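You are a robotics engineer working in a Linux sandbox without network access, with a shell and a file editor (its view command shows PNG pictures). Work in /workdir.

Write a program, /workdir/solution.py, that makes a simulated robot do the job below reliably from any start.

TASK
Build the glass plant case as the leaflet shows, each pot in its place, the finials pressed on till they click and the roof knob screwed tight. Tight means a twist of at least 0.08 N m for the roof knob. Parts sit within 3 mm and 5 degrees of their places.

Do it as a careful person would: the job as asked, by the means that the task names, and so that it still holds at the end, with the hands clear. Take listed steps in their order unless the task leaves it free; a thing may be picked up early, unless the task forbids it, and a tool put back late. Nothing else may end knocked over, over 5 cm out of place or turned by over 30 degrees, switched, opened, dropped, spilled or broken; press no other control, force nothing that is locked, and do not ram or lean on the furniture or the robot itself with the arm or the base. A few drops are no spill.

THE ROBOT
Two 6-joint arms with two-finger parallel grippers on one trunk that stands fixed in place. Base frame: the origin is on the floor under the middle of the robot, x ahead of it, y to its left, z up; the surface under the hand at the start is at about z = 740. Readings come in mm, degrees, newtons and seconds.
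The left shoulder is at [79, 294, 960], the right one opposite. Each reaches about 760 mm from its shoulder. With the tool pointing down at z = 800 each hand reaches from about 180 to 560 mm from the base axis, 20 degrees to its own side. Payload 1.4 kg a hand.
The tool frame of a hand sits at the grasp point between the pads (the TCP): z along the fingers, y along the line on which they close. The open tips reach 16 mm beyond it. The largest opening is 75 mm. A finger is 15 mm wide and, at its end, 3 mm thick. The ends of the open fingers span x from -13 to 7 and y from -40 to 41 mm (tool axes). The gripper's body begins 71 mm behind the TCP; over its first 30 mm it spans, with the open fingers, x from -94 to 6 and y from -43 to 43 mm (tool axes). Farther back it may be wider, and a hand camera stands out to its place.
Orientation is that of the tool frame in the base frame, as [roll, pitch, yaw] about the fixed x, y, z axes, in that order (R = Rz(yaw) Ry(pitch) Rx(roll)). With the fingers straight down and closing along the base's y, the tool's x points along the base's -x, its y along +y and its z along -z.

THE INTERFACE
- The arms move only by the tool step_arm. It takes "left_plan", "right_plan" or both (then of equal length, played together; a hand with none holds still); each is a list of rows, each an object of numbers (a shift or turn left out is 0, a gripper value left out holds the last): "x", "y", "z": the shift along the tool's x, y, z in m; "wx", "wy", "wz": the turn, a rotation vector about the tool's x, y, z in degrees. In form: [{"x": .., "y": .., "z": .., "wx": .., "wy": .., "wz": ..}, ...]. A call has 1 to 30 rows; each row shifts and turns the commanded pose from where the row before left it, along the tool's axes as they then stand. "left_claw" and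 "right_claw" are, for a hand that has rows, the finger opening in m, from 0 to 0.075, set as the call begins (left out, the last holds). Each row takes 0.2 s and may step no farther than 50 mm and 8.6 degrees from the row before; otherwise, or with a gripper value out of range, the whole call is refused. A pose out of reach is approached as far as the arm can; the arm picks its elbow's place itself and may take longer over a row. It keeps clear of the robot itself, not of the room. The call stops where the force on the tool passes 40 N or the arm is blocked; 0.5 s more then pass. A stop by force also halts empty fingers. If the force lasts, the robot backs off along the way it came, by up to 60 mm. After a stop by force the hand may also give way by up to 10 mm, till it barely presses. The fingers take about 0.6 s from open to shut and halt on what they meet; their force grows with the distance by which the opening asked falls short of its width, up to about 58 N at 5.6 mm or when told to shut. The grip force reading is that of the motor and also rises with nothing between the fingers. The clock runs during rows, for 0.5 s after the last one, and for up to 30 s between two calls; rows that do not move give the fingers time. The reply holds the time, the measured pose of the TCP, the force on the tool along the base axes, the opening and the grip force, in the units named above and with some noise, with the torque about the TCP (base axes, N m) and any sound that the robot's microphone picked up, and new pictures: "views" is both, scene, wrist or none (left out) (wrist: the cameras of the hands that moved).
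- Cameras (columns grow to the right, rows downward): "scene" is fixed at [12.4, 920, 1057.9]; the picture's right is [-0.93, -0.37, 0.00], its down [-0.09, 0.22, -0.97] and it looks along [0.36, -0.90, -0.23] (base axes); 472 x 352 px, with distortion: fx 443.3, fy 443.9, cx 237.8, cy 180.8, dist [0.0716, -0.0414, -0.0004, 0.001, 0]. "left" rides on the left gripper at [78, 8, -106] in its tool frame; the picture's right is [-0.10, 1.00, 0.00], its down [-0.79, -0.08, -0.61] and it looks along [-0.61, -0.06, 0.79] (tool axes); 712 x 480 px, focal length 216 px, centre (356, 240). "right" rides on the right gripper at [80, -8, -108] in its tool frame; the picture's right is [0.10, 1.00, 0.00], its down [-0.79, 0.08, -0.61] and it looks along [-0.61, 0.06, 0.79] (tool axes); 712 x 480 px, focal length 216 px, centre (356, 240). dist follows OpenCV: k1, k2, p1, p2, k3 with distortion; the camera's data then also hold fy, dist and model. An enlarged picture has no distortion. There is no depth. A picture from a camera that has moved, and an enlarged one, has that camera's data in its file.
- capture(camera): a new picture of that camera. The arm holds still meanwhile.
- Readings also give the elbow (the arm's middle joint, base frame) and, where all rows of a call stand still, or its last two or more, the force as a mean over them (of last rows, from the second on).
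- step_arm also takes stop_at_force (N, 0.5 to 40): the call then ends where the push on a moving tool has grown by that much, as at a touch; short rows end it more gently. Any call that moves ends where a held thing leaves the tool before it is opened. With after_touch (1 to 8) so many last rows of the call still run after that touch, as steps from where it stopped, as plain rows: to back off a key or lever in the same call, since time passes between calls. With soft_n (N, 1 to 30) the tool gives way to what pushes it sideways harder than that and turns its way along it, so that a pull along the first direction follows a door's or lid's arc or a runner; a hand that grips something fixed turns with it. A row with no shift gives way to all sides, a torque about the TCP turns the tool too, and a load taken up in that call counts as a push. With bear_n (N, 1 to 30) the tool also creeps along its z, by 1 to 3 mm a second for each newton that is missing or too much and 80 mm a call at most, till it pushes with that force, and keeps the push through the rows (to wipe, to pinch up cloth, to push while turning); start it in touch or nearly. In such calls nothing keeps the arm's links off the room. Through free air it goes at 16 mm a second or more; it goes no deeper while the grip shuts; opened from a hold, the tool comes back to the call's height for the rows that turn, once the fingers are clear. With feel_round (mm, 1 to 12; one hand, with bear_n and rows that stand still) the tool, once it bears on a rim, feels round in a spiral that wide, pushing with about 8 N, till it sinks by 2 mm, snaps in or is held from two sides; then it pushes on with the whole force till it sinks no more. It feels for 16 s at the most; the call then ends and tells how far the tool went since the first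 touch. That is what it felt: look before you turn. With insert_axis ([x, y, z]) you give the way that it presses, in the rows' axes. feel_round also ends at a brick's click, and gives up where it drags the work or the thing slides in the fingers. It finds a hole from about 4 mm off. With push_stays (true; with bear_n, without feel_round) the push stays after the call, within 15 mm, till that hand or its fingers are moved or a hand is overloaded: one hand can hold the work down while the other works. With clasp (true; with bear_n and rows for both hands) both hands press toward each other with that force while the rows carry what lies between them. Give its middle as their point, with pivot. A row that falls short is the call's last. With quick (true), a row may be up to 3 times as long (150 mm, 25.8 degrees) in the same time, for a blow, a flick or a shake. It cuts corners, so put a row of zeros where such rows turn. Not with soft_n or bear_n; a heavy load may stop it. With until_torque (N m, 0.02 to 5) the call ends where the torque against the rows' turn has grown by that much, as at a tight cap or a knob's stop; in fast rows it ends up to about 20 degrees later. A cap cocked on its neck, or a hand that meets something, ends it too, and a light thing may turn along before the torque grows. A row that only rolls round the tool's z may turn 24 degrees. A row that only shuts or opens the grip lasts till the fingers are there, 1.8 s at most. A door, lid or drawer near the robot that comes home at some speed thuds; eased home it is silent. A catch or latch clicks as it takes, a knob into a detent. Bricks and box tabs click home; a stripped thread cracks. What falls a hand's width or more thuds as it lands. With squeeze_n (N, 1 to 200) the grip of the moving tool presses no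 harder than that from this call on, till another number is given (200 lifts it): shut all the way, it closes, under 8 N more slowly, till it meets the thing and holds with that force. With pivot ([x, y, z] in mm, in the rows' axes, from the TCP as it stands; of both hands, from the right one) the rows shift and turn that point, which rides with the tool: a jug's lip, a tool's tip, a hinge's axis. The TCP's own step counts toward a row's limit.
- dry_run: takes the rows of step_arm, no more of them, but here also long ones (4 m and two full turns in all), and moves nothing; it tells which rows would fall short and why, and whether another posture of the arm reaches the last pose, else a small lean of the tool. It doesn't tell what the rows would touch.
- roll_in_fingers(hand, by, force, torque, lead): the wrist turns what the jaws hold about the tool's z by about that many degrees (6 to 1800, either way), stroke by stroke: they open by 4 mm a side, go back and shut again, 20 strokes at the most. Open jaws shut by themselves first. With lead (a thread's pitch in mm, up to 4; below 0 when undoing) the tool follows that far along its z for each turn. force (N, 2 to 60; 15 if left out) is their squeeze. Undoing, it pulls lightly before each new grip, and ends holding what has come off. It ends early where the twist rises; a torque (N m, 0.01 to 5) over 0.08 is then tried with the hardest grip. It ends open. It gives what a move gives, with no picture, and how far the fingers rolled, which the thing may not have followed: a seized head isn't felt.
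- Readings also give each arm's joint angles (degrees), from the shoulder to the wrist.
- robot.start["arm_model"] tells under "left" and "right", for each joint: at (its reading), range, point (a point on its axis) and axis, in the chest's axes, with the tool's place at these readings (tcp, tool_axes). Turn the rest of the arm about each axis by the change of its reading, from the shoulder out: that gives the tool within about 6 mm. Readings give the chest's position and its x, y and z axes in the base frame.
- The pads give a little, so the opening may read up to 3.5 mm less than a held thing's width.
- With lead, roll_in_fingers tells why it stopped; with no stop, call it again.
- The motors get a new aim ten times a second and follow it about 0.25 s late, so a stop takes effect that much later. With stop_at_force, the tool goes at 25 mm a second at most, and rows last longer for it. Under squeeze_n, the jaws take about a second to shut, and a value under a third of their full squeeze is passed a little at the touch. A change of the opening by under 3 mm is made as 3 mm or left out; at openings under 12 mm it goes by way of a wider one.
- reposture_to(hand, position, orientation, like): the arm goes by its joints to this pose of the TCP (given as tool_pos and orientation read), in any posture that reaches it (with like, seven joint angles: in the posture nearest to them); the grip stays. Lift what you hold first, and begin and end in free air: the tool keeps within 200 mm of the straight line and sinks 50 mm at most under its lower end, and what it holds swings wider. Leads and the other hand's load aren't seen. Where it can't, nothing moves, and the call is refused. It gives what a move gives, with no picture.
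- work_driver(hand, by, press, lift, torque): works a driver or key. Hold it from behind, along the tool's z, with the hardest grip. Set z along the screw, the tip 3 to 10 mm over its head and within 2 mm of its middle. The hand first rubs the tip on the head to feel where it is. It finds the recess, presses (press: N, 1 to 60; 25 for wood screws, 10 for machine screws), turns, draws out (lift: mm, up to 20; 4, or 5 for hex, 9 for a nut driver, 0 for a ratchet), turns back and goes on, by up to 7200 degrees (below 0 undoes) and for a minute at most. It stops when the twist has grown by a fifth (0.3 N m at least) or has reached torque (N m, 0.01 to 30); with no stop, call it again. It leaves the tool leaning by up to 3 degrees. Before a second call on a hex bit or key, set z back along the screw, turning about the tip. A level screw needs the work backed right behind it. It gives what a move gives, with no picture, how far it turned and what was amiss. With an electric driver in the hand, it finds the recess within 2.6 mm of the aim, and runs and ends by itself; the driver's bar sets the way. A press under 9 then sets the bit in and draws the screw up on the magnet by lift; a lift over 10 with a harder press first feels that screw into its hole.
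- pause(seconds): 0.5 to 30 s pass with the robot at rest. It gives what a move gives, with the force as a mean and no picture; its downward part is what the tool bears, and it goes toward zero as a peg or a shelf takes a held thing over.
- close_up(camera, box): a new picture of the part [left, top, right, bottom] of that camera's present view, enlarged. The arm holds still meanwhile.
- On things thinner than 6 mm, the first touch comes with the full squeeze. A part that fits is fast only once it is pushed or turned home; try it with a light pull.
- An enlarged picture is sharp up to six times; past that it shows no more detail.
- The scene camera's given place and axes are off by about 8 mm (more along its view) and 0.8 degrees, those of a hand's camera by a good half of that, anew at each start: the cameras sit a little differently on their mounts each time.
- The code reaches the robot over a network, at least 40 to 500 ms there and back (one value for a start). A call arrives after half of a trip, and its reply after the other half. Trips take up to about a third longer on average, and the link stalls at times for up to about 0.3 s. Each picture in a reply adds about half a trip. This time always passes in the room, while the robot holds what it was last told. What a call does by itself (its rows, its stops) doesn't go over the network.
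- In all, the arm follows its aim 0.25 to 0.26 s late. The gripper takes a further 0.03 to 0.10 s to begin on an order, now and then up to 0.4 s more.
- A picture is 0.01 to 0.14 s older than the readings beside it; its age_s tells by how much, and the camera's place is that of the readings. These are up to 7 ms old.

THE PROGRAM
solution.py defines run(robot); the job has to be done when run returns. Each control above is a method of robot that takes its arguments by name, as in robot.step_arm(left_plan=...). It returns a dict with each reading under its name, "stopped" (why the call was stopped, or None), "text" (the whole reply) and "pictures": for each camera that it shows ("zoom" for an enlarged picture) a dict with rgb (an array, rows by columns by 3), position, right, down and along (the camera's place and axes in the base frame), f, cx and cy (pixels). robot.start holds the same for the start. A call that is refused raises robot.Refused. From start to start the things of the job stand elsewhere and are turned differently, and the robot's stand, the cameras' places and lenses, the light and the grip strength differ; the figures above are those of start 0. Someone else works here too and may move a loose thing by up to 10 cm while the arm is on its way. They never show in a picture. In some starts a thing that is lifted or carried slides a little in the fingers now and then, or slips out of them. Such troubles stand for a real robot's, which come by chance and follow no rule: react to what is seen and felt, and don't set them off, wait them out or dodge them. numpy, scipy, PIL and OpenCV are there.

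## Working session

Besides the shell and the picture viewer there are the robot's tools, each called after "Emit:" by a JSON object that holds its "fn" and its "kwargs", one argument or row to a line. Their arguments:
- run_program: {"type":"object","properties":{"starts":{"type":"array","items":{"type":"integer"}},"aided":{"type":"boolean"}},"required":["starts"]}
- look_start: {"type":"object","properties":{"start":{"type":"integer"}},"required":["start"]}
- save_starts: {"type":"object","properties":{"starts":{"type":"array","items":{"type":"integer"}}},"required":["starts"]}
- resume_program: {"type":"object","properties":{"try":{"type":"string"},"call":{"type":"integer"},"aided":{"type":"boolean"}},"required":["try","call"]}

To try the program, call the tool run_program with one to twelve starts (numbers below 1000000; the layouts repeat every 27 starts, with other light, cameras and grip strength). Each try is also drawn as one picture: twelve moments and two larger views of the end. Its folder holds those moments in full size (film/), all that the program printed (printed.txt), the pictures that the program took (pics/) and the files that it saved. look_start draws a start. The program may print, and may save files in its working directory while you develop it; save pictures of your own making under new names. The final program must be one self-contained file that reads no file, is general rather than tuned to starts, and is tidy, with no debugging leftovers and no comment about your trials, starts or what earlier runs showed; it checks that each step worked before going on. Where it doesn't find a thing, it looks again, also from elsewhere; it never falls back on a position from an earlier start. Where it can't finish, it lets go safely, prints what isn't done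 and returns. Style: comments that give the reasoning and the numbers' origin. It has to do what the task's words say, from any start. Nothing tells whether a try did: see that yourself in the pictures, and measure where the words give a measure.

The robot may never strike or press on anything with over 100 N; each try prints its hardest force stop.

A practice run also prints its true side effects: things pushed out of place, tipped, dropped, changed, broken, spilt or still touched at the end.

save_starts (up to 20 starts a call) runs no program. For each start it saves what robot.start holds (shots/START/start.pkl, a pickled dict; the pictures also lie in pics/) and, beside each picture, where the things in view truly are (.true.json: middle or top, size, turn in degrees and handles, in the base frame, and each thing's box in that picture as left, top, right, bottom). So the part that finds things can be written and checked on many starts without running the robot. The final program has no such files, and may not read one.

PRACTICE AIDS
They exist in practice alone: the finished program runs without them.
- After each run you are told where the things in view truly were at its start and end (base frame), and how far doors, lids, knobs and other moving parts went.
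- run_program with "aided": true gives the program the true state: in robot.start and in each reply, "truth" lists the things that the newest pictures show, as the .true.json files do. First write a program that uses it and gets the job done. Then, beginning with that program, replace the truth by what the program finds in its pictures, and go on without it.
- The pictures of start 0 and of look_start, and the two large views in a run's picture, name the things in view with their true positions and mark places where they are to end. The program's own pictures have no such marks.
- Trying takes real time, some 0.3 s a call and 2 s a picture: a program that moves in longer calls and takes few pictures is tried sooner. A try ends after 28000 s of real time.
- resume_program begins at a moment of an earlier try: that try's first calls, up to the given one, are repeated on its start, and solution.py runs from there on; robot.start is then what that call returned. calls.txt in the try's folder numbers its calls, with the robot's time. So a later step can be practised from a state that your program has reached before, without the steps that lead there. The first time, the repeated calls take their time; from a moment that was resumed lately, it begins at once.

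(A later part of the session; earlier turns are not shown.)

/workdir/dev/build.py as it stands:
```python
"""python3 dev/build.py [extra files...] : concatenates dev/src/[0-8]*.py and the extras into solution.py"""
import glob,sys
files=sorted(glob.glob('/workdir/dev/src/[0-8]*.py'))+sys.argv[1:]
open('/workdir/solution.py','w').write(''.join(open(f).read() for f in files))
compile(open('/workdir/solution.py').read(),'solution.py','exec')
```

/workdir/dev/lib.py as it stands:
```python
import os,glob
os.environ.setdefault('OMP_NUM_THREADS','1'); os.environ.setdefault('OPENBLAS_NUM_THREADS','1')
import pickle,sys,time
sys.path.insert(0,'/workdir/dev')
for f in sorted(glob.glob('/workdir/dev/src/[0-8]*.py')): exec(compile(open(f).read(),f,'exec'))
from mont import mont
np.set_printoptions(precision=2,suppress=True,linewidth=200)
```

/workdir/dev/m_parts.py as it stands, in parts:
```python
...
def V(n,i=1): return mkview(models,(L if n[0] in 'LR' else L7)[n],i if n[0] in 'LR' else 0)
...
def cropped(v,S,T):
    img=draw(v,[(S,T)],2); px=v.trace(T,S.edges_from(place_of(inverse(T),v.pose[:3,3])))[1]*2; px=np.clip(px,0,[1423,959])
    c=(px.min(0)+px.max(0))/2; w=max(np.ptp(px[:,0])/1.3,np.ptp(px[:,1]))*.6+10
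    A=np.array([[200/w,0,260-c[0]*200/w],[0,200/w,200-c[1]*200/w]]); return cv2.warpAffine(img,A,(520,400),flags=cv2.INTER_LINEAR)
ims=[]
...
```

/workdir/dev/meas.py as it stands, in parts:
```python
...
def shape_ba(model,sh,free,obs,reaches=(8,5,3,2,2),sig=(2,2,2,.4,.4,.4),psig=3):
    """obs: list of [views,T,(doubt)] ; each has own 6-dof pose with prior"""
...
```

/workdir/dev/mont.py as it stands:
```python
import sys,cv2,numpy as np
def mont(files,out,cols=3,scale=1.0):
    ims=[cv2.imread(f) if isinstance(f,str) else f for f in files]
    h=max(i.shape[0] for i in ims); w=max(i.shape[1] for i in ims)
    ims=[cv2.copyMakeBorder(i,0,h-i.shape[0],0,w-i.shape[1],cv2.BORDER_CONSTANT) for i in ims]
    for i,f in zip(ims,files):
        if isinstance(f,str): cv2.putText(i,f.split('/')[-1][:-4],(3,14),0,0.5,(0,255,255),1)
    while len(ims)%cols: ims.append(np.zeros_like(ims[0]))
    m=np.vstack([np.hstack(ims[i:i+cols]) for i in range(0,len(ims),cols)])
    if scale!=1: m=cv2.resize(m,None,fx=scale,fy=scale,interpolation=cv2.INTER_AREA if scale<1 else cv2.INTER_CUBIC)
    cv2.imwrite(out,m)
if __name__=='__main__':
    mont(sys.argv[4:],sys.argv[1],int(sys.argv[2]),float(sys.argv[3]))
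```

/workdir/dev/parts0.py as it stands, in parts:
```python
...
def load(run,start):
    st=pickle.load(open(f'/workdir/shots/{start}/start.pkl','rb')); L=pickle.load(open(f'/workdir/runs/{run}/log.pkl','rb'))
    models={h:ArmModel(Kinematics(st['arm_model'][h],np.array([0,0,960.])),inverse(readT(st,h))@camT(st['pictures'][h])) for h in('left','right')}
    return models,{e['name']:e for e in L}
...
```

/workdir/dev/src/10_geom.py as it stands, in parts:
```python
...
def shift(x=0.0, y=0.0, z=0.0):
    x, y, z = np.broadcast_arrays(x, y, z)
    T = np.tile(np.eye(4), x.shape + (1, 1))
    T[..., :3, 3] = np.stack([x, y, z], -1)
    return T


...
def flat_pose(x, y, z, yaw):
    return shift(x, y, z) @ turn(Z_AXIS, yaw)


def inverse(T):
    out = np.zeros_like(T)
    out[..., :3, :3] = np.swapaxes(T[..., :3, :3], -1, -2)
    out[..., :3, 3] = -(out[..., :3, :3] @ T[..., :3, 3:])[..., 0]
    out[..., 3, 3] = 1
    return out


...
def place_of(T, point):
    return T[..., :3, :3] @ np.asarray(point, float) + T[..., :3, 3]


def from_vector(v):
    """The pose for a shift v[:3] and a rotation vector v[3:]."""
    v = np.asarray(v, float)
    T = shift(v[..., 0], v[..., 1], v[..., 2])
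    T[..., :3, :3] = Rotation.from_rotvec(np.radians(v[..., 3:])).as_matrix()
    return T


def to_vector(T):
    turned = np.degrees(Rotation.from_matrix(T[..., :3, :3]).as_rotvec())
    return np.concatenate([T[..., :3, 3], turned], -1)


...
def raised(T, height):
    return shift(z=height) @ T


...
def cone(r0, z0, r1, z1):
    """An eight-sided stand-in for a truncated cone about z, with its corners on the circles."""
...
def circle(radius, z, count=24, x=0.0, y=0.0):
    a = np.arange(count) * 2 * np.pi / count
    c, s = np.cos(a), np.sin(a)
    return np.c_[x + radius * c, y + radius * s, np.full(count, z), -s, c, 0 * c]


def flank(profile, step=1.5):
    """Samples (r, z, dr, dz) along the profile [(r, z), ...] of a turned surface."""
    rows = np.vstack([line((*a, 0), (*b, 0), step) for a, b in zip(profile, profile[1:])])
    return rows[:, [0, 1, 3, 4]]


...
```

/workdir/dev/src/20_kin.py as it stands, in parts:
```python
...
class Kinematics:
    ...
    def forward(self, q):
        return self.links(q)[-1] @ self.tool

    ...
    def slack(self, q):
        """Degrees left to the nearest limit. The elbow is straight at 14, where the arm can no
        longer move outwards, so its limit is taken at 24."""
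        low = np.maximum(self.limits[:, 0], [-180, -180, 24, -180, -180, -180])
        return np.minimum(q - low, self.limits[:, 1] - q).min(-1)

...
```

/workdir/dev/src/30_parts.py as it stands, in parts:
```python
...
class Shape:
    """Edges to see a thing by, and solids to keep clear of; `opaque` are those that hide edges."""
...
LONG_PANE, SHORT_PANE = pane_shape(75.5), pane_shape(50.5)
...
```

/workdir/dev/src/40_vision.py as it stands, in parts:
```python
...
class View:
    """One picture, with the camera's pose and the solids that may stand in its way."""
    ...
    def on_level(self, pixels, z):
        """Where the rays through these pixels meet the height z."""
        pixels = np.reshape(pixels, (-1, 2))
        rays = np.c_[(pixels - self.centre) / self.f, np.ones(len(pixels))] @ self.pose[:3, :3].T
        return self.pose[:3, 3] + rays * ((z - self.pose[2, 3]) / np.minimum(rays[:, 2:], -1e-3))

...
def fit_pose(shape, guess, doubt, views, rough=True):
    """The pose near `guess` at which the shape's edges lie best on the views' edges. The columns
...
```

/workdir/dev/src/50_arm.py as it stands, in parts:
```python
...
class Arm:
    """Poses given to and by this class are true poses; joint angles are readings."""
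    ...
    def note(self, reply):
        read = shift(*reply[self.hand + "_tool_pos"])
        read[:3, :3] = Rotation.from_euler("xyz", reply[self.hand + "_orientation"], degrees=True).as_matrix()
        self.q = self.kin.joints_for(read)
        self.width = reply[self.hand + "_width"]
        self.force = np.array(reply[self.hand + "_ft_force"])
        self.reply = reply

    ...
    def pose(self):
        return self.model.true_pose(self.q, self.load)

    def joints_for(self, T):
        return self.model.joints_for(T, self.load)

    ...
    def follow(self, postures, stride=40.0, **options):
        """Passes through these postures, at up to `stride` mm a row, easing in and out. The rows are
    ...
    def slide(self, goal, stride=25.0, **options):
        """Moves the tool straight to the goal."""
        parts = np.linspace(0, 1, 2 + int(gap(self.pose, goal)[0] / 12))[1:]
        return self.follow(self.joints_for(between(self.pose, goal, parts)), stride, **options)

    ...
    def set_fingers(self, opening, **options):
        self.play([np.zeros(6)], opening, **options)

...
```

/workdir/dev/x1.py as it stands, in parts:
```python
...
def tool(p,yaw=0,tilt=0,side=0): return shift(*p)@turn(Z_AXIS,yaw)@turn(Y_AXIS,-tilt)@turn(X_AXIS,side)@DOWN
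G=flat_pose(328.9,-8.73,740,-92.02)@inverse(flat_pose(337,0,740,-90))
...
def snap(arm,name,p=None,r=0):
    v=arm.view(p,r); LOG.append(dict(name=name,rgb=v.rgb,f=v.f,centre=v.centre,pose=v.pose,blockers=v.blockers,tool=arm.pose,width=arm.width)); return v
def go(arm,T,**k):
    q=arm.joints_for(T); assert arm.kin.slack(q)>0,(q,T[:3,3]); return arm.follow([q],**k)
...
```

View /workdir/pics/m.png

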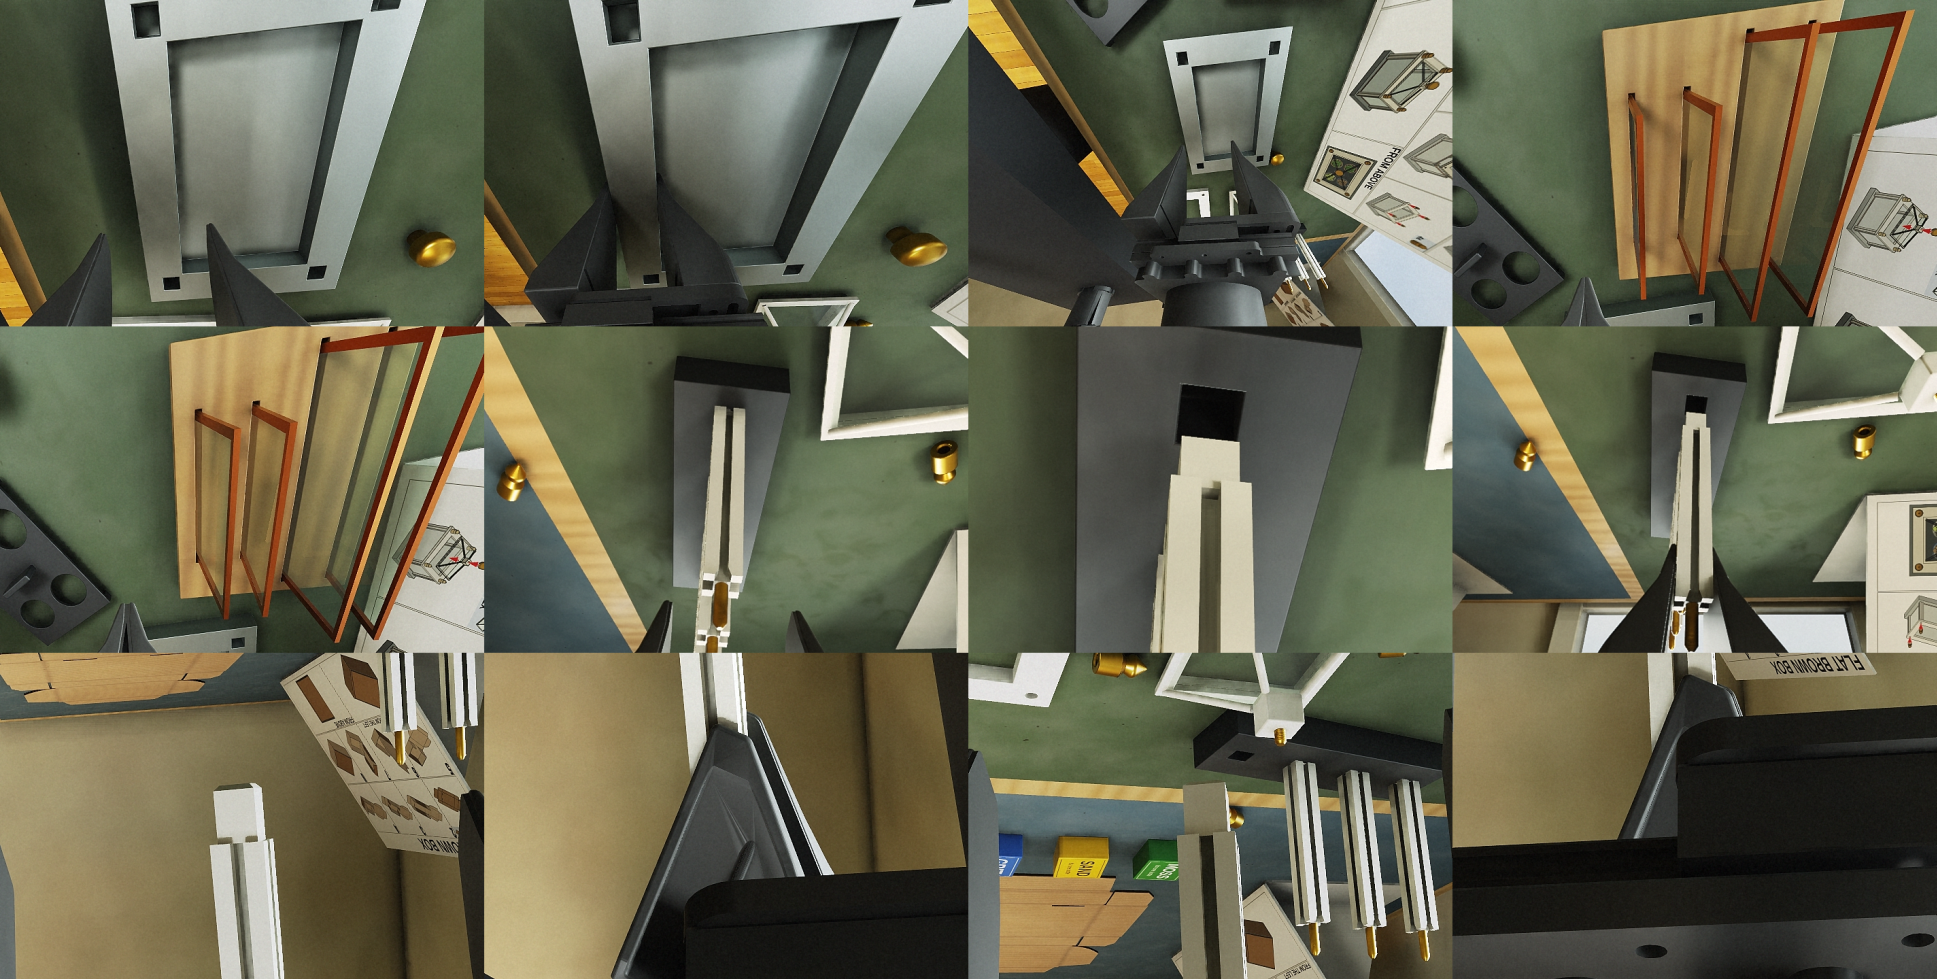

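View /workdir/runs/008_start3/film.png

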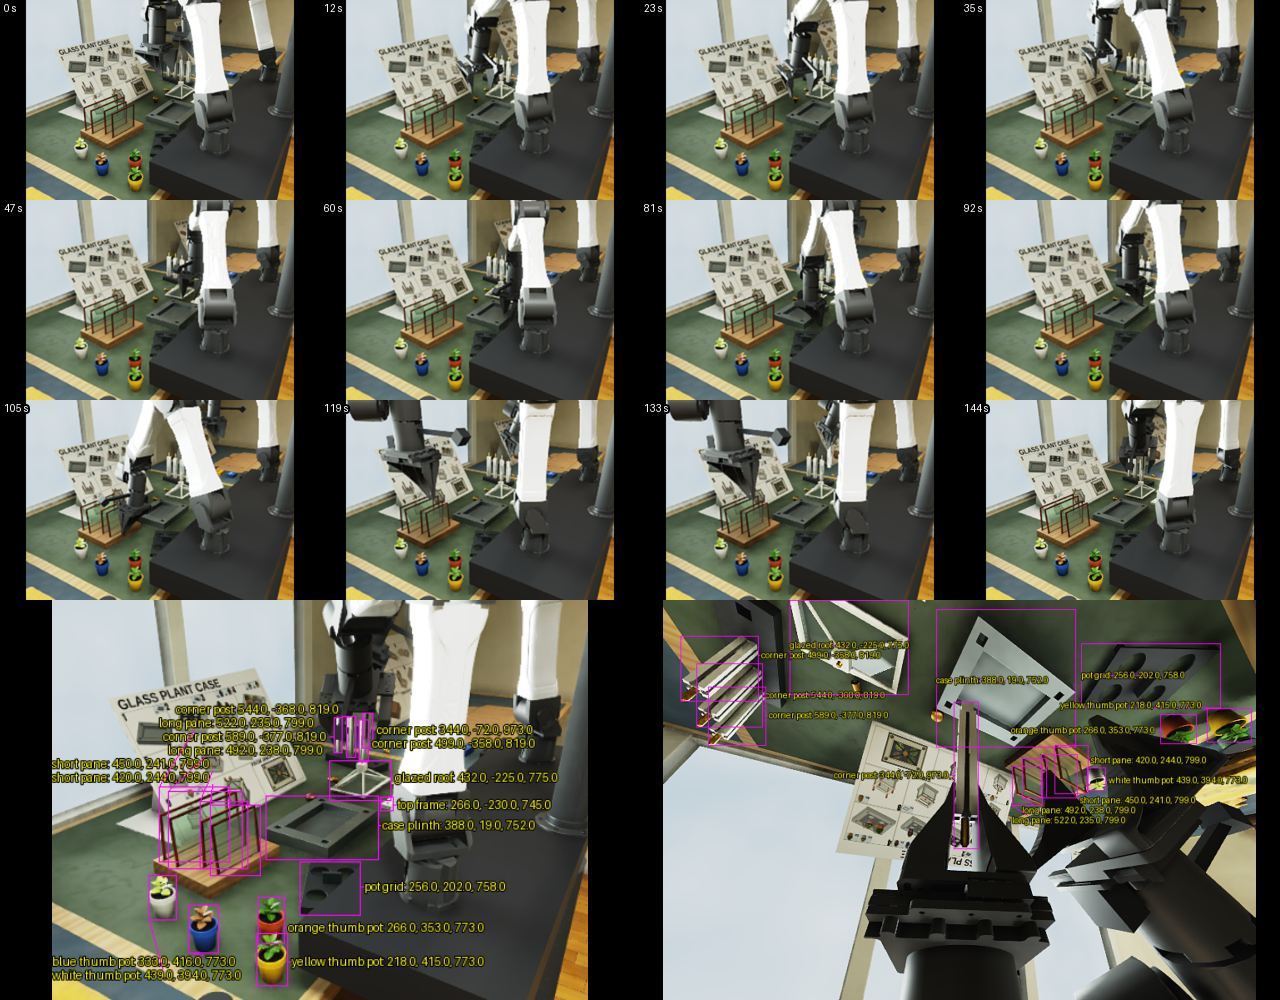

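```bash
cd /workdir
sed -n '1,/^def main/p' dev/x1.py | head -n -1 > dev/xcommon.py
cat > dev/x2.py <<'E'
def main(robot):
    L,R=Arm(robot,'left'),Arm(robot,'right')
    E=pickle.load(open('/workdir/dev/err3.pkl','rb'))
    L.model.errors,R.model.errors=np.array(E['left']),np.array(E['right'])
    cmd={a:a.kin.forward(a.q) for a in (L,R)}
    play=Arm.play
    def tracked(self,rows,*a,**k):
        for r in rows: cmd[self]=cmd[self]@from_vector(r)
        return play(self,rows,*a,**k)
    Arm.play=tracked
    go(R,tool([300,-420,1000]))
    for p,n in (([400,60,900],12),):
        go(L,tool(p,-30,15)); q0=L.q.copy(); c0=L.kin.joints_for(cmd[L]); print('lag0',c0-q0)
        for s in [.1]*n+[-.1]*n+[.1]*n+[-1,1,-2,2,-.5,.5]:
            L.follow([L.q+s]); c=L.kin.joints_for(cmd[L]); print(np.round((c-c0)[0],1),'q',L.q-q0,'lag',c-L.q)
        for i in range(3): L.note(robot.pause(seconds=1.5)); print('pause',c-L.q)
    # knob and finial close-ups
    def seen(v,px,z): return v.on_level(px,z)[0]
    go(L,tool([330,0,960],0,10),opening=75); v=snap(L,'find')
    def brass(v,near):
        hsv=cv2.cvtColor(v.rgb,cv2.COLOR_RGB2HSV); m=((hsv[...,0]>10)&(hsv[...,0]<28)&(hsv[...,1]>150)&(hsv[...,2]>60)).astype(np.uint8)
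        n,lab,st,c=cv2.connectedComponentsWithStats(cv2.morphologyEx(m,cv2.MORPH_CLOSE,np.ones((5,5)))); P=v.on_level(c[1:][st[1:,4]>15],750); print(P)
        return P[np.argmin(norm(P[:,:2]-near,axis=1))]
    K=brass(v,[470,-70]); print('knob',K)
    for i,(y,t,d) in enumerate([(-20,0,70),(-40,25,70),(-70,0,70)]):
        go(L,tool(K,y,t)@shift(z=-d)); snap(L,f'knob{i}',K,20)
    go(L,tool([330,0,960],0,10))
    # pull the rack by its first pane
    P=G@flat_pose(401,241,745,-96); T=P@tool([0,0,108],0,0)
    if L.kin.slack(L.joints_for(T))<5: T=P@tool([0,0,108],180,0)
    hold=inverse(T)@P
    go(L,tool([330,200,980],-90,0)); go(L,raised(T,70),opening=25); v=snap(L,'pane',place_of(P,(0,0,70)),80)
    f=fit_pose(SHORT_PANE,P,np.diag([2,1,.7,2,.5,1.5]),[v]); print(f.share,f.count,to_vector(inverse(P)@f.pose))
    T=f.pose@inverse(hold); L.slide(T); L.set_fingers(0); print('pane',L.width,L.force); snap(L,'pane held',place_of(P,(0,0,70)),80)
    for d in (5,15,30):
        L.slide(shift(-d,0,0)@T,5); print('pull',d,L.pose[:3,3]-T[:3,3],L.force,L.reply['left_ft_torque'])
    snap(L,'pulled')
    T=L.pose; L.slide(raised(T,40),8); print('lifted',L.force,L.width); snap(L,'lifted',place_of(L.pose@hold,(0,0,50)),80)
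    # the right hand looks at finials
    go(R,tool([400,-250,980],0,10)); v=snap(R,'findR'); F=brass(v,[350,-130]); print(F)
    for i,(y,t,d) in enumerate([(20,0,70),(90,0,70),(-60,0,70)]):
        T=tool(F,y,t)@shift(z=-d-(30 if i==2 else 0))
        if R.kin.slack(R.joints_for(T))>0: go(R,raised(T,60)); go(R,T); snap(R,f'fin{i}',F,22); go(R,raised(T,60))
E
python3 dev/build.py dev/xcommon.py dev/x2.py
```

```text
(no output)
```

Emit:
{"fn": "run_program", "kwargs": {
  "starts": [3]
}}

```text
start 3: the program crashed; ended at 65 s after 49 calls; force stops 0; side effects: none; picture: runs/009_start3/film.png
truly, at the start (base frame, mm): case plinth middle [337.0, 0.0, 752.0], turned -90.0 degrees; pot grid middle [256.0, 202.0, 758.0], turned 117.0 degrees; orange thumb pot middle [266.0, 353.0, 773.0], turned -4.0 degrees; blue thumb pot middle [333.0, 416.0, 773.0], turned -17.0 degrees; yellow thumb pot middle [218.0, 415.0, 773.0], turned -28.0 degrees; white thumb pot middle [439.0, 394.0, 773.0], turned 33.0 degrees; corner post middle [454.0, -349.0, 819.0], turned -102.0 degrees; corner post middle [499.0, -358.0, 819.0], turned -102.0 degrees; corner post middle [544.0, -368.0, 819.0], turned -102.0 degrees; corner post middle [589.0, -377.0, 819.0], turned -102.0 degrees; short pane middle [401.0, 241.0, 799.0], turned -96.0 degrees; short pane middle [437.0, 237.0, 799.0], turned -96.0 degrees; long pane middle [473.0, 234.0, 799.0], turned -96.0 degrees; long pane middle [509.0, 230.0, 799.0], turned -96.0 degrees; top frame middle [266.0, -230.0, 745.0], turned -94.0 degrees; glazed roof middle [432.0, -225.0, 775.0], turned -90.0 degrees
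truly, at the end (base frame, mm): case plinth middle [337.0, 0.0, 752.0], turned -90.0 degrees; pot grid middle [256.0, 202.0, 758.0], turned 117.0 degrees; orange thumb pot middle [266.0, 353.0, 773.0], turned -4.0 degrees; blue thumb pot middle [333.0, 416.0, 773.0], turned -17.0 degrees; yellow thumb pot middle [218.0, 415.0, 773.0], turned -28.0 degrees; white thumb pot middle [439.0, 394.0, 773.0], turned 33.0 degrees; corner post middle [454.0, -349.0, 819.0], turned -102.0 degrees; corner post middle [499.0, -358.0, 819.0], turned -102.0 degrees; corner post middle [544.0, -368.0, 819.0], turned -102.0 degrees; corner post middle [589.0, -377.0, 819.0], turned -102.0 degrees; short pane middle [401.0, 241.0, 799.0], turned -96.0 degrees; short pane middle [437.0, 237.0, 799.0], turned -96.0 degrees; long pane middle [473.0, 234.0, 799.0], turned -96.0 degrees; long pane middle [509.0, 230.0, 799.0], turned -96.0 degrees; top frame middle [266.0, -230.0, 745.0], turned -94.0 degrees; glazed roof middle [432.0, -225.0, 775.0], turned -90.0 degrees
1.01 1.11 0.45 0.65] lag [ 0.05  0.29 -0.33  0.16  0.41  0.17]
1.1 q [1.06 0.79 1.04 1.24 0.94 0.69] lag [-0.09  0.3  -0.25  0.13  0.02  0.23]
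1.2 q [1.08 1.07 0.96 1.44 1.07 1.01] lag [-0.02  0.12 -0.08  0.03 -0.02  0.  ]
0.2 q [ 0.13  0.07  0.09  0.46  0.25 -0.06] lag [-0.07  0.12 -0.2   0.01 -0.19  0.07]
1.2 q [0.93 1.21 0.75 1.58 0.68 0.56] lag [ 0.14 -0.02  0.12 -0.11  0.37  0.45]
-0.8 q [-1.32 -0.95 -0.68 -0.38 -0.93 -1.59] lag [ 0.4   0.09 -0.39 -0.18  0.03  0.57]
1.2 q [0.94 1.11 0.69 1.56 0.99 0.57] lag [ 0.15  0.09  0.13 -0.05  0.06  0.41]
0.7 q [0.49 0.58 0.35 1.22 0.71 0.22] lag [ 0.09  0.11 -0.01 -0.21 -0.14  0.26]
1.2 q [0.8  1.07 0.65 1.65 0.95 0.34] lag [ 0.29  0.13  0.18 -0.14  0.12  0.64]
pause [ 0.28  0.15  0.15 -0.13  0.11  0.63]
pause [ 0.28  0.14  0.13 -0.11  0.11  0.63]
pause [ 0.27  0.16  0.09 -0.08  0.11  0.62]
[[  367.49   451.05   750.  ]
 [  340.02  -280.17   750.  ]
 [  390.16   235.41   750.  ]
 [  325.98  -475.68   750.  ]
 [  420.57   261.84   750.  ]
 [  352.34  -477.29   750.  ]
 [  368.5   -480.71   750.  ]
 [  482.69   330.99   750.  ]
 [  464.23   206.93   750.  ]
 [  406.79  -474.58   750.  ]
 [  502.13   313.11   750.  ]
 [  475.61   -90.01   750.  ]
 [  545.56   377.92   750.  ]
 [  533.7    292.94   750.  ]
 [  461.23  -503.68   750.  ]
 [  489.72  -234.02   750.  ]
 [  466.79  -482.98   750.  ]
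 [  598.6    409.91   750.  ]
 [  585.49   308.17   750.  ]
 [  647.43   409.96   750.  ]
 [  644.18   333.59   750.  ]
 [  587.26  -650.79   750.  ]
 [  625.34  -140.1    750.  ]
 [  771.8    806.08   750.  ]
 [  668.1   -673.78   750.  ]
 [  654.14  -952.11   750.  ]
 [  772.35  -741.29   750.  ]
 [  834.74  -721.41   750.  ]
 [ 1421.98 -2048.54   750.  ]]
knob [475.61 -90.01 750.  ]
Traceback (most recent call last):
  File "solution.py", line 857, in run
    try: main(robot)
         ~~~~^^^^^^^
  File "solution.py", line 884, in main
    go(L,tool(K,y,t)@shift(z=-d)); snap(L,f'knob{i}',K,20)
    ~~^^^^^^^^^^^^^^^^^^^^^^^^^^^
  File "solution.py", line 855, in go
    q=arm.joints_for(T); assert arm.kin.slack(q)>0,(q,T[:3,3]); return arm.follow([q],**k)
                                ^^^^^^^^^^^^^^^^^^
AssertionError: (array([ 39.03,  80.17, -26.43, 127.18,  88.03,  19.77]), array([475.61, -90.01, 820.  ]))
```

```bash
cd /workdir; head -46 runs/009_start3/printed.txt | cut -c1-120
```

```text
lag0 [-0.12 -0.02 -0.32  0.26 -0.11 -0.21]
0.1 q [ 0.01  0.01  0.31 -0.21 -0.    0.01] lag [-0.03  0.07 -0.52  0.57 -0.   -0.12]
0.2 q [ 0.21  0.31 -0.01  0.11  0.18  0.01] lag [-0.13 -0.13 -0.1   0.34 -0.09 -0.02]
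0.3 q [0.2  0.24 0.48 0.08 0.05 0.01] lag [-0.02  0.03 -0.49  0.48  0.14  0.08]
0.4 q [0.26 0.2  0.52 0.29 0.15 0.07] lag [ 0.02  0.18 -0.43  0.37  0.14  0.12]
0.5 q [0.4  0.45 0.39 0.57 0.23 0.12] lag [-0.02  0.02 -0.19  0.18  0.15  0.18]
0.6 q [0.4  0.45 0.37 0.6  0.23 0.12] lag [ 0.08  0.13 -0.08  0.26  0.25  0.28]
0.7 q [0.47 0.6  0.39 0.73 0.21 0.09] lag [0.11 0.08 0.01 0.23 0.38 0.41]
0.8 q [0.46 0.83 0.32 0.87 0.35 0.38] lag [ 0.22 -0.05  0.17  0.19  0.33  0.22]
0.9 q [0.56 0.77 0.66 0.89 0.35 0.48] lag [ 0.22  0.1  -0.06  0.27  0.43  0.22]
1.0 q [0.59 1.02 0.61 0.99 0.44 0.51] lag [ 0.29 -0.05  0.09  0.27  0.44  0.29]
1.1 q [0.92 1.25 0.64 1.07 0.92 0.55] lag [ 0.05 -0.18  0.16  0.29  0.06  0.35]
1.2 q [1.09 1.19 1.01 1.17 1.08 1.01] lag [-0.01 -0.01 -0.12  0.29 -0.   -0.01]
1.1 q [1.05 1.3  0.47 1.4  1.09 0.98] lag [-0.07 -0.22  0.32 -0.04 -0.11 -0.07]
1.0 q [0.91 1.28 0.2  1.59 1.11 1.03] lag [-0.03 -0.3   0.5  -0.33 -0.23 -0.23]
0.9 q [0.85 0.83 0.7  1.13 0.93 0.97] lag [-0.07  0.05 -0.11  0.03 -0.15 -0.26]
0.8 q [0.75 0.72 0.69 0.94 0.75 0.48] lag [-0.08  0.07 -0.2   0.12 -0.08  0.13]
0.7 q [0.72 0.92 0.11 1.02 0.76 0.44] lag [-0.15 -0.24  0.29 -0.06 -0.19  0.06]
0.6 q [0.71 0.54 0.6  0.6  0.8  0.52] lag [-0.24  0.04 -0.31  0.26 -0.33 -0.12]
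0.5 q [0.63 0.58 0.13 0.84 0.82 0.54] lag [-0.26 -0.1   0.06 -0.07 -0.45 -0.24]
0.4 q [ 0.45  0.53 -0.07  0.79  0.73  0.46] lag [-0.18 -0.14  0.16 -0.12 -0.45 -0.25]
0.3 q [ 0.33  0.66 -0.66  1.04  0.71  0.33] lag [-0.16 -0.38  0.65 -0.48 -0.54 -0.23]
0.2 q [ 0.22  0.46 -0.45  0.7   0.18  0.12] lag [-0.15 -0.28  0.34 -0.23 -0.12 -0.11]
0.1 q [ 0.07  0.49 -0.92  0.84  0.21  0.17] lag [-0.1  -0.41  0.71 -0.47 -0.25 -0.26]
-0.0 q [-0.16  0.24 -0.56  0.42  0.    0.04] lag [ 0.03 -0.26  0.25 -0.15 -0.14 -0.23]
0.1 q [-0.1   0.19 -0.22  0.34  0.03 -0.19] lag [ 0.07 -0.11  0.01  0.03 -0.07  0.1 ]
0.2 q [ 0.13 -0.07  0.32  0.06  0.06 -0.06] lag [-0.06  0.26 -0.43  0.41  0.    0.07]
0.3 q [ 0.22  0.27 -0.08  0.53  0.14 -0.07] lag [-0.05  0.01  0.08  0.04  0.03  0.18]
0.4 q [ 0.25  0.43 -0.    0.69  0.2  -0.13] lag [ 0.02 -0.04  0.1  -0.03  0.07  0.34]
0.5 q [ 0.27  0.42  0.33  0.47  0.2  -0.11] lag [ 0.1   0.07 -0.14  0.3   0.17  0.42]
0.6 q [0.28 0.62 0.17 0.94 0.35 0.3 ] lag [ 0.19 -0.03  0.13 -0.07  0.11  0.11]
0.7 q [0.49 0.68 0.15 1.29 0.35 0.41] lag [ 0.08  0.    0.25 -0.32  0.21  0.11]
0.8 q [0.63 0.57 0.8  0.94 0.37 0.55] lag [ 0.04  0.22 -0.31  0.12  0.29  0.06]
0.9 q [0.71 0.79 0.5  1.33 0.44 0.54] lag [ 0.06  0.1   0.08 -0.16  0.32  0.18]
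1.0 q [0.82 0.7  1.01 1.11 0.45 0.65] lag [ 0.05  0.29 -0.33  0.16  0.41  0.17]
1.1 q [1.06 0.79 1.04 1.24 0.94 0.69] lag [-0.09  0.3  -0.25  0.13  0.02  0.23]
1.2 q [1.08 1.07 0.96 1.44 1.07 1.01] lag [-0.02  0.12 -0.08  0.03 -0.02  0.  ]
0.2 q [ 0.13  0.07  0.09  0.46  0.25 -0.06] lag [-0.07  0.12 -0.2   0.01 -0.19  0.07]
1.2 q [0.93 1.21 0.75 1.58 0.68 0.56] lag [ 0.14 -0.02  0.12 -0.11  0.37  0.45]
-0.8 q [-1.32 -0.95 -0.68 -0.38 -0.93 -1.59] lag [ 0.4   0.09 -0.39 -0.18  0.03  0.57]
1.2 q [0.94 1.11 0.69 1.56 0.99 0.57] lag [ 0.15  0.09  0.13 -0.05  0.06  0.41]
0.7 q [0.49 0.58 0.35 1.22 0.71 0.22] lag [ 0.09  0.11 -0.01 -0.21 -0.14  0.26]
1.2 q [0.8  1.07 0.65 1.65 0.95 0.34] lag [ 0.29  0.13  0.18 -0.14  0.12  0.64]
pause [ 0.28  0.15  0.15 -0.13  0.11  0.63]
pause [ 0.28  0.14  0.13 -0.11  0.11  0.63]
pause [ 0.27  0.16  0.09 -0.08  0.11  0.62]
```

```bash
cd /workdir; python3 - <<'E'
s=open('dev/x2.py').read()
a=s.index("    for p,n in"); b=s.index("    # knob and")
s=s[:a]+'''    rng=np.random.default_rng(1)
    for gain in (1,.6):
      for k in range(4):
        T=tool([rng.uniform(330,400),rng.uniform(0,150),rng.uniform(900,940)],-30,15); go(L,raised(T,12)); L.slide(T,6); tip=lambda A:place_of(A,(0,0,100))
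        out=[tip(T)-tip(L.pose)]
        for i in range(4):
            L.slide(shift(*(gain*out[-1]))@L.pose); out.append(tip(T)-tip(L.pose))
        L.slide(raised(L.pose,-4),2); out.append(tip(T)-tip(L.pose))
        print(gain,*np.round(out,1))
'''+s[b:]
s=s.replace("print(P)","").replace("[(-20,0,70),(-40,25,70),(-70,0,70)]","[(-45,25,60),(-40,45,60),(-10,35,60)]").replace("go(L,tool([330,0,960],0,10))\n    # pull","go(L,tool([330,0,960],0,10))\n    # pull")
open('dev/x2.py','w').write(s)
E
python3 dev/build.py dev/xcommon.py dev/x2.py
```

```text
(no output)
```

Emit:
{"fn": "run_program", "kwargs": {
  "starts": [3]
}}

```text
start 3: the program crashed; ended at 115 s after 80 calls; force stops 0; side effects: case pane0 is still touched; picture: runs/010_start3/film.png
truly, at the start (base frame, mm): case plinth middle [337.0, 0.0, 752.0], turned -90.0 degrees; pot grid middle [256.0, 202.0, 758.0], turned 117.0 degrees; orange thumb pot middle [266.0, 353.0, 773.0], turned -4.0 degrees; blue thumb pot middle [333.0, 416.0, 773.0], turned -17.0 degrees; yellow thumb pot middle [218.0, 415.0, 773.0], turned -28.0 degrees; white thumb pot middle [439.0, 394.0, 773.0], turned 33.0 degrees; corner post middle [454.0, -349.0, 819.0], turned -102.0 degrees; corner post middle [499.0, -358.0, 819.0], turned -102.0 degrees; corner post middle [544.0, -368.0, 819.0], turned -102.0 degrees; corner post middle [589.0, -377.0, 819.0], turned -102.0 degrees; short pane middle [401.0, 241.0, 799.0], turned -96.0 degrees; short pane middle [437.0, 237.0, 799.0], turned -96.0 degrees; long pane middle [473.0, 234.0, 799.0], turned -96.0 degrees; long pane middle [509.0, 230.0, 799.0], turned -96.0 degrees; top frame middle [266.0, -230.0, 745.0], turned -94.0 degrees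; glazed roof middle [432.0, -225.0, 775.0], turned -90.0 degrees
truly, at the end (base frame, mm): case plinth middle [337.0, 0.0, 752.0], turned -90.0 degrees; pot grid middle [256.0, 202.0, 758.0], turned 117.0 degrees; orange thumb pot middle [266.0, 353.0, 773.0], turned -4.0 degrees; blue thumb pot middle [333.0, 416.0, 773.0], turned -17.0 degrees; yellow thumb pot middle [218.0, 415.0, 773.0], turned -28.0 degrees; white thumb pot middle [439.0, 394.0, 773.0], turned 33.0 degrees; corner post middle [454.0, -349.0, 819.0], turned -102.0 degrees; corner post middle [499.0, -358.0, 819.0], turned -102.0 degrees; corner post middle [544.0, -368.0, 819.0], turned -102.0 degrees; corner post middle [589.0, -377.0, 819.0], turned -102.0 degrees; short pane middle [361.0, 241.0, 838.0], turned -95.0 degrees; short pane middle [414.0, 238.0, 799.0], turned -96.0 degrees; long pane middle [450.0, 234.0, 799.0], turned -96.0 degrees; long pane middle [485.0, 231.0, 799.0], turned -96.0 degrees; top frame middle [266.0, -230.0, 745.0], turned -94.0 degrees; glazed roof middle [432.0, -225.0, 775.0], turned -90.0 degrees
1 [-1.3 -0.5 -2.2] [-0.6  0.3  0.5] [ 0.9 -0.4  1.1] [0.8 0.  0. ] [-0.7 -0.4 -0.5] [-1.1 -0.7  1.7]
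1 [-0.  -1.2 -1.3] [ 0.4 -0.7 -0.6] [-0.2  0.5  0.6] [ 0.7 -0.3  0.8] [ 0.7 -0.3  0.8] [-0.   0.6  2.4]
1 [ 2.1 -1.4  0.3] [-0.8  0.9 -0.5] [-0.5  1.1 -0.6] [ 1.  -0.5  1.3] [-0.6 -0.3 -0.1] [-0.7 -0.3  2.8]
1 [ 0.3 -1.1 -0.7] [ 0.2 -0.2  0.4] [0.2 0.3 0.4] [ 0.2 -0.1  0.5] [ 0.5  0.2 -0.1] [1.1 0.4 2.4]
0.6 [ 0.   0.3 -0.6] [-0.7 -0.4 -0.5] [ 0.9 -0.2  0.2] [ 1.  -0.1  0.2] [1.1 0.2 0.3] [ 0.  -0.3  4. ]
0.6 [ 0.1 -0.7  3. ] [-0.2 -0.8  2.3] [-0.4 -0.1  1.2] [-1.2  0.2 -0.1] [-0.1 -0.6 -0.2] [ 2.  -1.4  4.2]
0.6 [ 0.2  0.1 -1.1] [ 0.5 -0.5  0.3] [-0.   0.4  0.1] [-0.7  0.2 -0.3] [-0.1 -0.4  0.2] [ 0.5 -0.5  4.3]
0.6 [ 2.7 -2.7  1.4] [-0.9 -0.1 -0.2] [-0.9 -0.1 -0.2] [-0.9 -0.  -0.2] [ 0.3 -0.1  0.4] [ 1.6 -1.4  4. ]
knob [475.07 -90.77 750.  ]
0.8125 156 [ 1.67  3.39  0.16  1.99 -0.09  0.2 ]
pane 2.5 [0.5 0.3 1.1]
pull 5 [-2.11 -0.68 -0.34] [2.  0.3 2. ] [-0.13, -0.03, -0.04]
pull 15 [-7.62 -2.4   1.33] [1.3 1.9 0.1] [0.04, -0.17, -0.04]
pull 30 [-22.05  -0.8    1.5 ] [ 5.2 -1.6  0.1] [0.0, -0.32, 0.04]
lifted [-0.4  1.2 -1.7] 2.5
[471.87 -77.64 750.  ]
Traceback (most recent call last):
  File "solution.py", line 857, in run
    try: main(robot)
         ~~~~^^^^^^^
  File "solution.py", line 905, in main
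    if R.kin.slack(R.joints_for(T))>0: go(R,raised(T,60)); go(R,T); snap(R,f'fin{i}',F,22); go(R,raised(T,60))
                                       ~~^^^^^^^^^^^^^^^^
  File "solution.py", line 855, in go
    q=arm.joints_for(T); assert arm.kin.slack(q)>0,(q,T[:3,3]); return arm.follow([q],**k)
                                ^^^^^^^^^^^^^^^^^^
AssertionError: (array([29.83, 71.54, 12.9 , 90.17, 89.54,  4.93]), array([471.87, -77.64, 880.  ]))
```

```bash
cd /workdir; cat > dev/showlog.py <<'E'
import sys; sys.path.insert(0,'/workdir/dev')
import cv2,pickle
from mont import mont
L=pickle.load(open(f'/workdir/runs/{sys.argv[1]}/log.pkl','rb'))
print([e['name'] for e in L])
mont([e['rgb'][:,:,::-1] for e in L if len(sys.argv)<5 or any(k in e['name'] for k in sys.argv[4:])],'/workdir/pics/m.png',int(sys.argv[2]),float(sys.argv[3]))
E
python3 dev/showlog.py 010_start3 3 0.8
```

```text
['find', 'knob0', 'knob1', 'knob2', 'pane', 'pane held', 'pulled', 'lifted', 'findR']
```

View /workdir/pics/m.png

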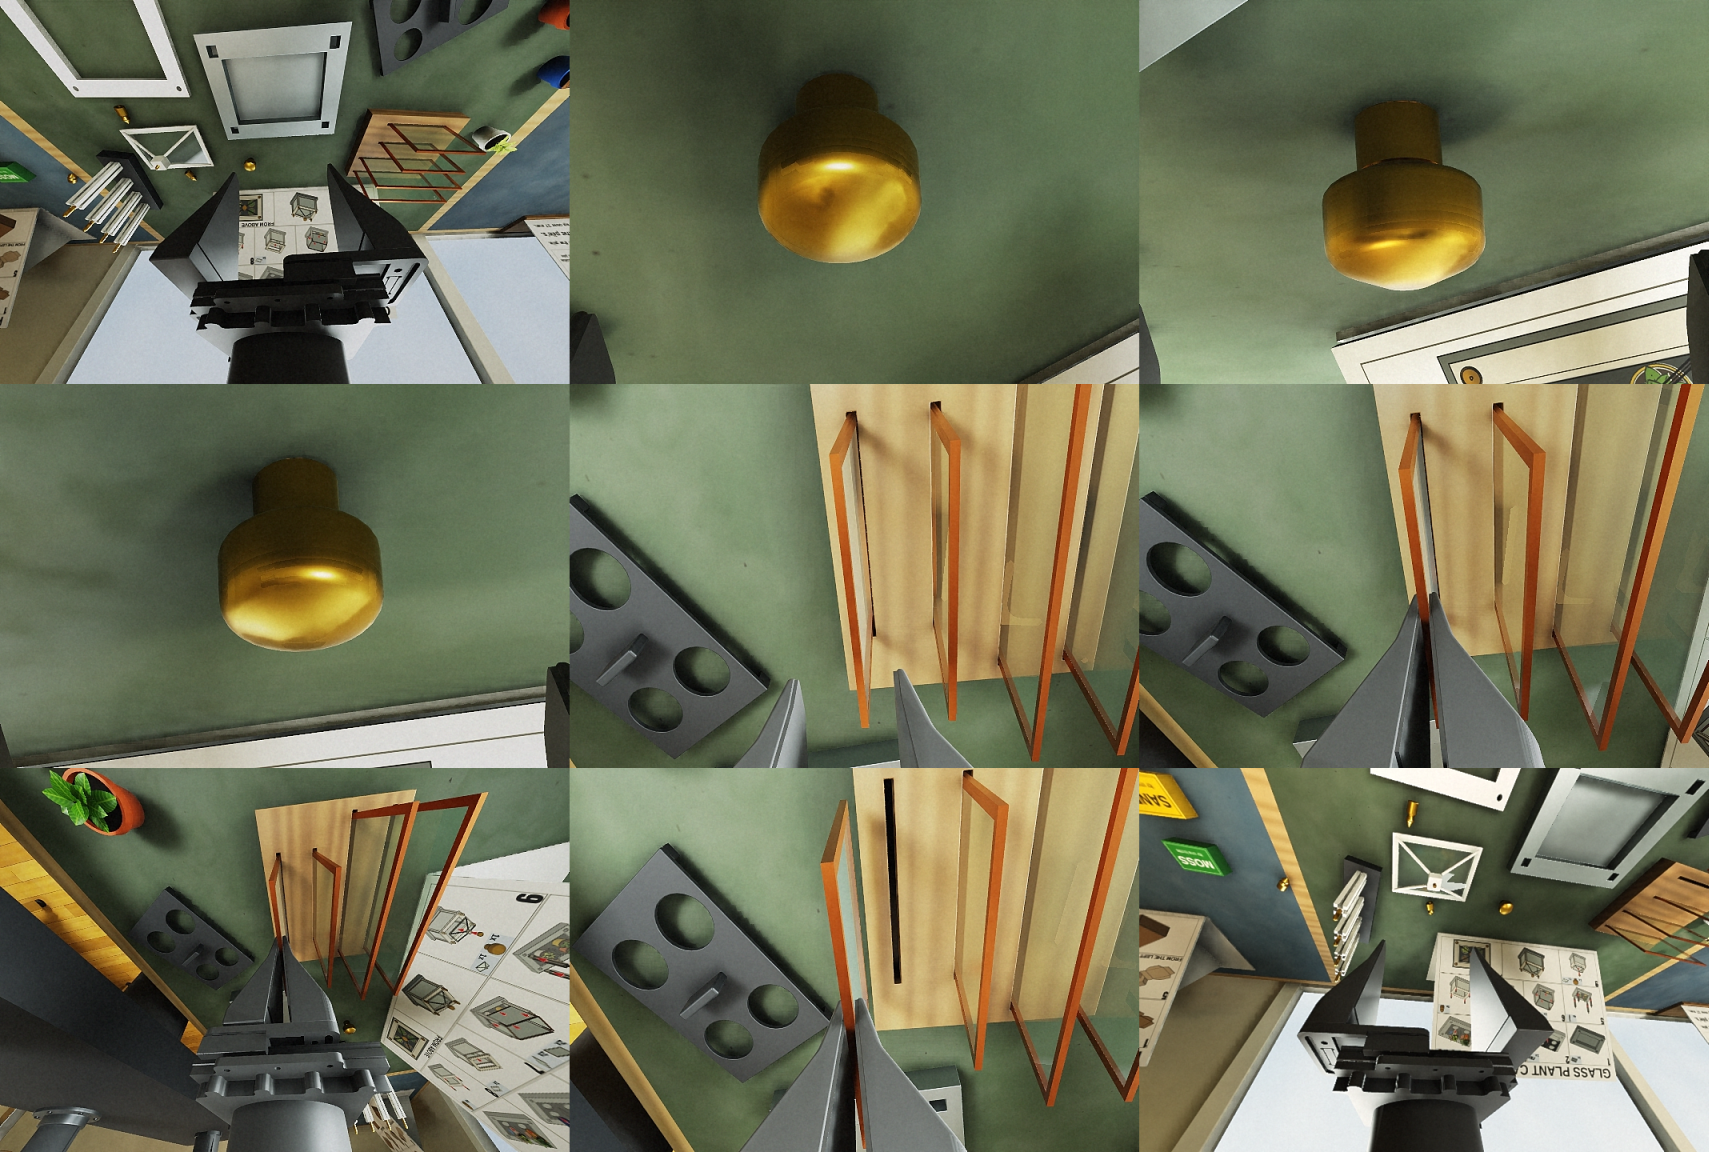

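```bash
cd /workdir/dev; cat >> meas.py <<'E'
def logviews(run):
    out={}
    for e in pickle.load(open(f'/workdir/runs/{run}/log.pkl','rb')):
        v=View(dict(rgb=e['rgb'],f=e['f'],cx=e['centre'][0]+.5,cy=e['centre'][1]+.5),e['pose'],e['blockers']); v.tool=e['tool']; v.width=e['width']; out[e['name']]=v
    return out
E
cat > m_small.py <<'E'
from m_parts import *
A=logviews('010_start3'); B=logviews('008_start3')
@M
def knob(rn=7,z1=11,R=12,z2=14,z3=21,rt=9,z4=24,z5=26):
    return Shape([circle(rn,0,20)],[cone(rn,0,rn,z1),cone(rn,z1,R,z2),cone(R,z2,R,z3),cone(R,z3,rt,z4),cone(rt,z4,.1,z5)],np.vstack([flank([(rn,0),(rn,z1),(R,z2),(R,z3),(rt,z4),(1,z5)],.7)]))
vs=[A[f'knob{i}'] for i in range(3)]
f=fit_pose(knob(**knob.df),flat_pose(475,-90,740,0),np.diag([4,4,.3,.1,.1,.1]),vs); print(f.share,f.pose[:3,3])
obs=[[[v],f.pose.copy(),(.4,.4,.3,.1,.1,.1)] for v in vs]
sh=shape_ba(knob,knob.df,list(knob.df),obs,(14,10,6,4,3))
for o in obs: ims.append(cropped(o[0][0],knob(**sh),o[1]))
@M
def finial(R=8,z1=15,rn=3.5,z2=19.5,rb=6,z3=24,z4=34,rh=3.2):
    return Shape([circle(R,0,24),circle(rh,0,12)],[cone(R,0,R,z1),cone(R,z1,rn,z2),cone(rn,z2,rb,z3),cone(rb,z3,.1,z4)],flank([(R,0),(R,z1),(rn,z2),(rb,z3),(.3,z4)],1))
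def brass(v):
    hsv=cv2.cvtColor(v.rgb,cv2.COLOR_RGB2HSV); m=((hsv[...,0]>10)&(hsv[...,0]<28)&(hsv[...,1]>150)&(hsv[...,2]>40)).astype(np.uint8)
    n,lab,st,c=cv2.connectedComponentsWithStats(cv2.morphologyEx(m,cv2.MORPH_CLOSE,np.ones((5,5)))); return c[1:][st[1:,4]>300]
crops=[]
for n,v in [(n,V(n)) for n in ('R2','R3','R4','R6')]+[('R7',V('R7',2)),('post',B['post']),('held2',B['held2']),('ten',B['tenon1'])]:
    for c in brass(v):
        p=v.on_level(c,748)[0]; k=v.f/norm(p-v.pose[:3,3]); print(n,p,k)
        s=7/k; crops.append(cv2.warpAffine(v.rgb[:,:,::-1],np.array([[s,0,150-c[0]*s],[0,s,150-c[1]*s]]),(300,300),flags=cv2.INTER_CUBIC))
mont(crops,'/workdir/pics/m1.png',7,.9)
mont(ims,'/workdir/pics/m.png',3,1)
E
python3 m_small.py
```

```text
0.35909090909090907 [464.77 -86.03 740.47]
med 0.86 140 rn=6.97(0.02) z1=10.52(3.00) R=12.47(0.05) z2=12.46(3.00) z3=20.15(0.21) rt=9.16(1.97) z4=24.16(2.27) z5=26.00(3.00)
R2 [ 344.67 -282.36  748.  ] 2.6160405125206947
R2 [ 431.41 -236.72  748.  ] 2.5538012971139445
R2 [ 486.9  -235.43  748.  ] 2.3895849120077615
R3 [ 339.76 -281.8   748.  ] 3.025529485214646
R3 [ 490.47 -234.74  748.  ] 2.600787061836354
R3 [ 428.96 -189.36  748.  ] 2.5261313551072853
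R4 [ 342.4  -281.11  748.  ] 3.4113007046113735
R4 [ 491.36 -233.29  748.  ] 2.3785131842372964
R6 [ 464.55 -512.17  748.  ] 2.10899397368435
R6 [ 486.27 -239.29  748.  ] 2.1738116723040486
R6 [ 554.22 -376.53  748.  ] 2.0229347372238906
R6 [ 638.93 -397.27  748.  ] 1.7381575139727385
R6 [ 707.65 -415.43  748.  ] 1.543118405749648
R7 [ 490.21 -234.7   748.  ] 3.1352858912761556
R7 [ 452.66 -183.02  748.  ] 2.8895053456530047
R7 [ 543.21 -204.96  748.  ] 2.892179217725697
R7 [ 416.75 -152.04  748.  ] 2.7441442369435785
R7 [468.28 -64.83 748.  ] 2.3599260185011954
post [ 487.28 -232.87  748.  ] 1.9622424031082142
post [ 465.29 -512.39  748.  ] 1.8656399008568574
post [ 631.99 -395.28  748.  ] 1.5178142146721358
post [ 711.3  -416.16  748.  ] 1.3038651588101866
held2 [ 487.01 -234.93  748.  ] 1.4735274315193077
held2 [ 464.77 -513.53  748.  ] 1.4134510458785372
held2 [ 788.08 -745.15  748.  ] 0.6631165659928888
held2 [ 943.06 -440.29  748.  ] 0.6465418257561135
ten [ 337.98 -281.95  748.  ] 2.5904316328300014
ten [ 458.72 -358.93  748.  ] 2.1809817928171156
ten [ 472.3 -518.9  748. ] 1.7536786871528363
ten [ 356.57 -636.78  748.  ] 1.5668728125384992
ten [  655.29 -1046.08   748.  ] 1.0138187149804048
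ten [ 719.52 -996.37  748.  ] 1.0338800282070748
ten [  835.01 -1022.67   748.  ] 0.9799497566914848
ten [  913.09 -1041.64   748.  ] 0.9432164064997227
```

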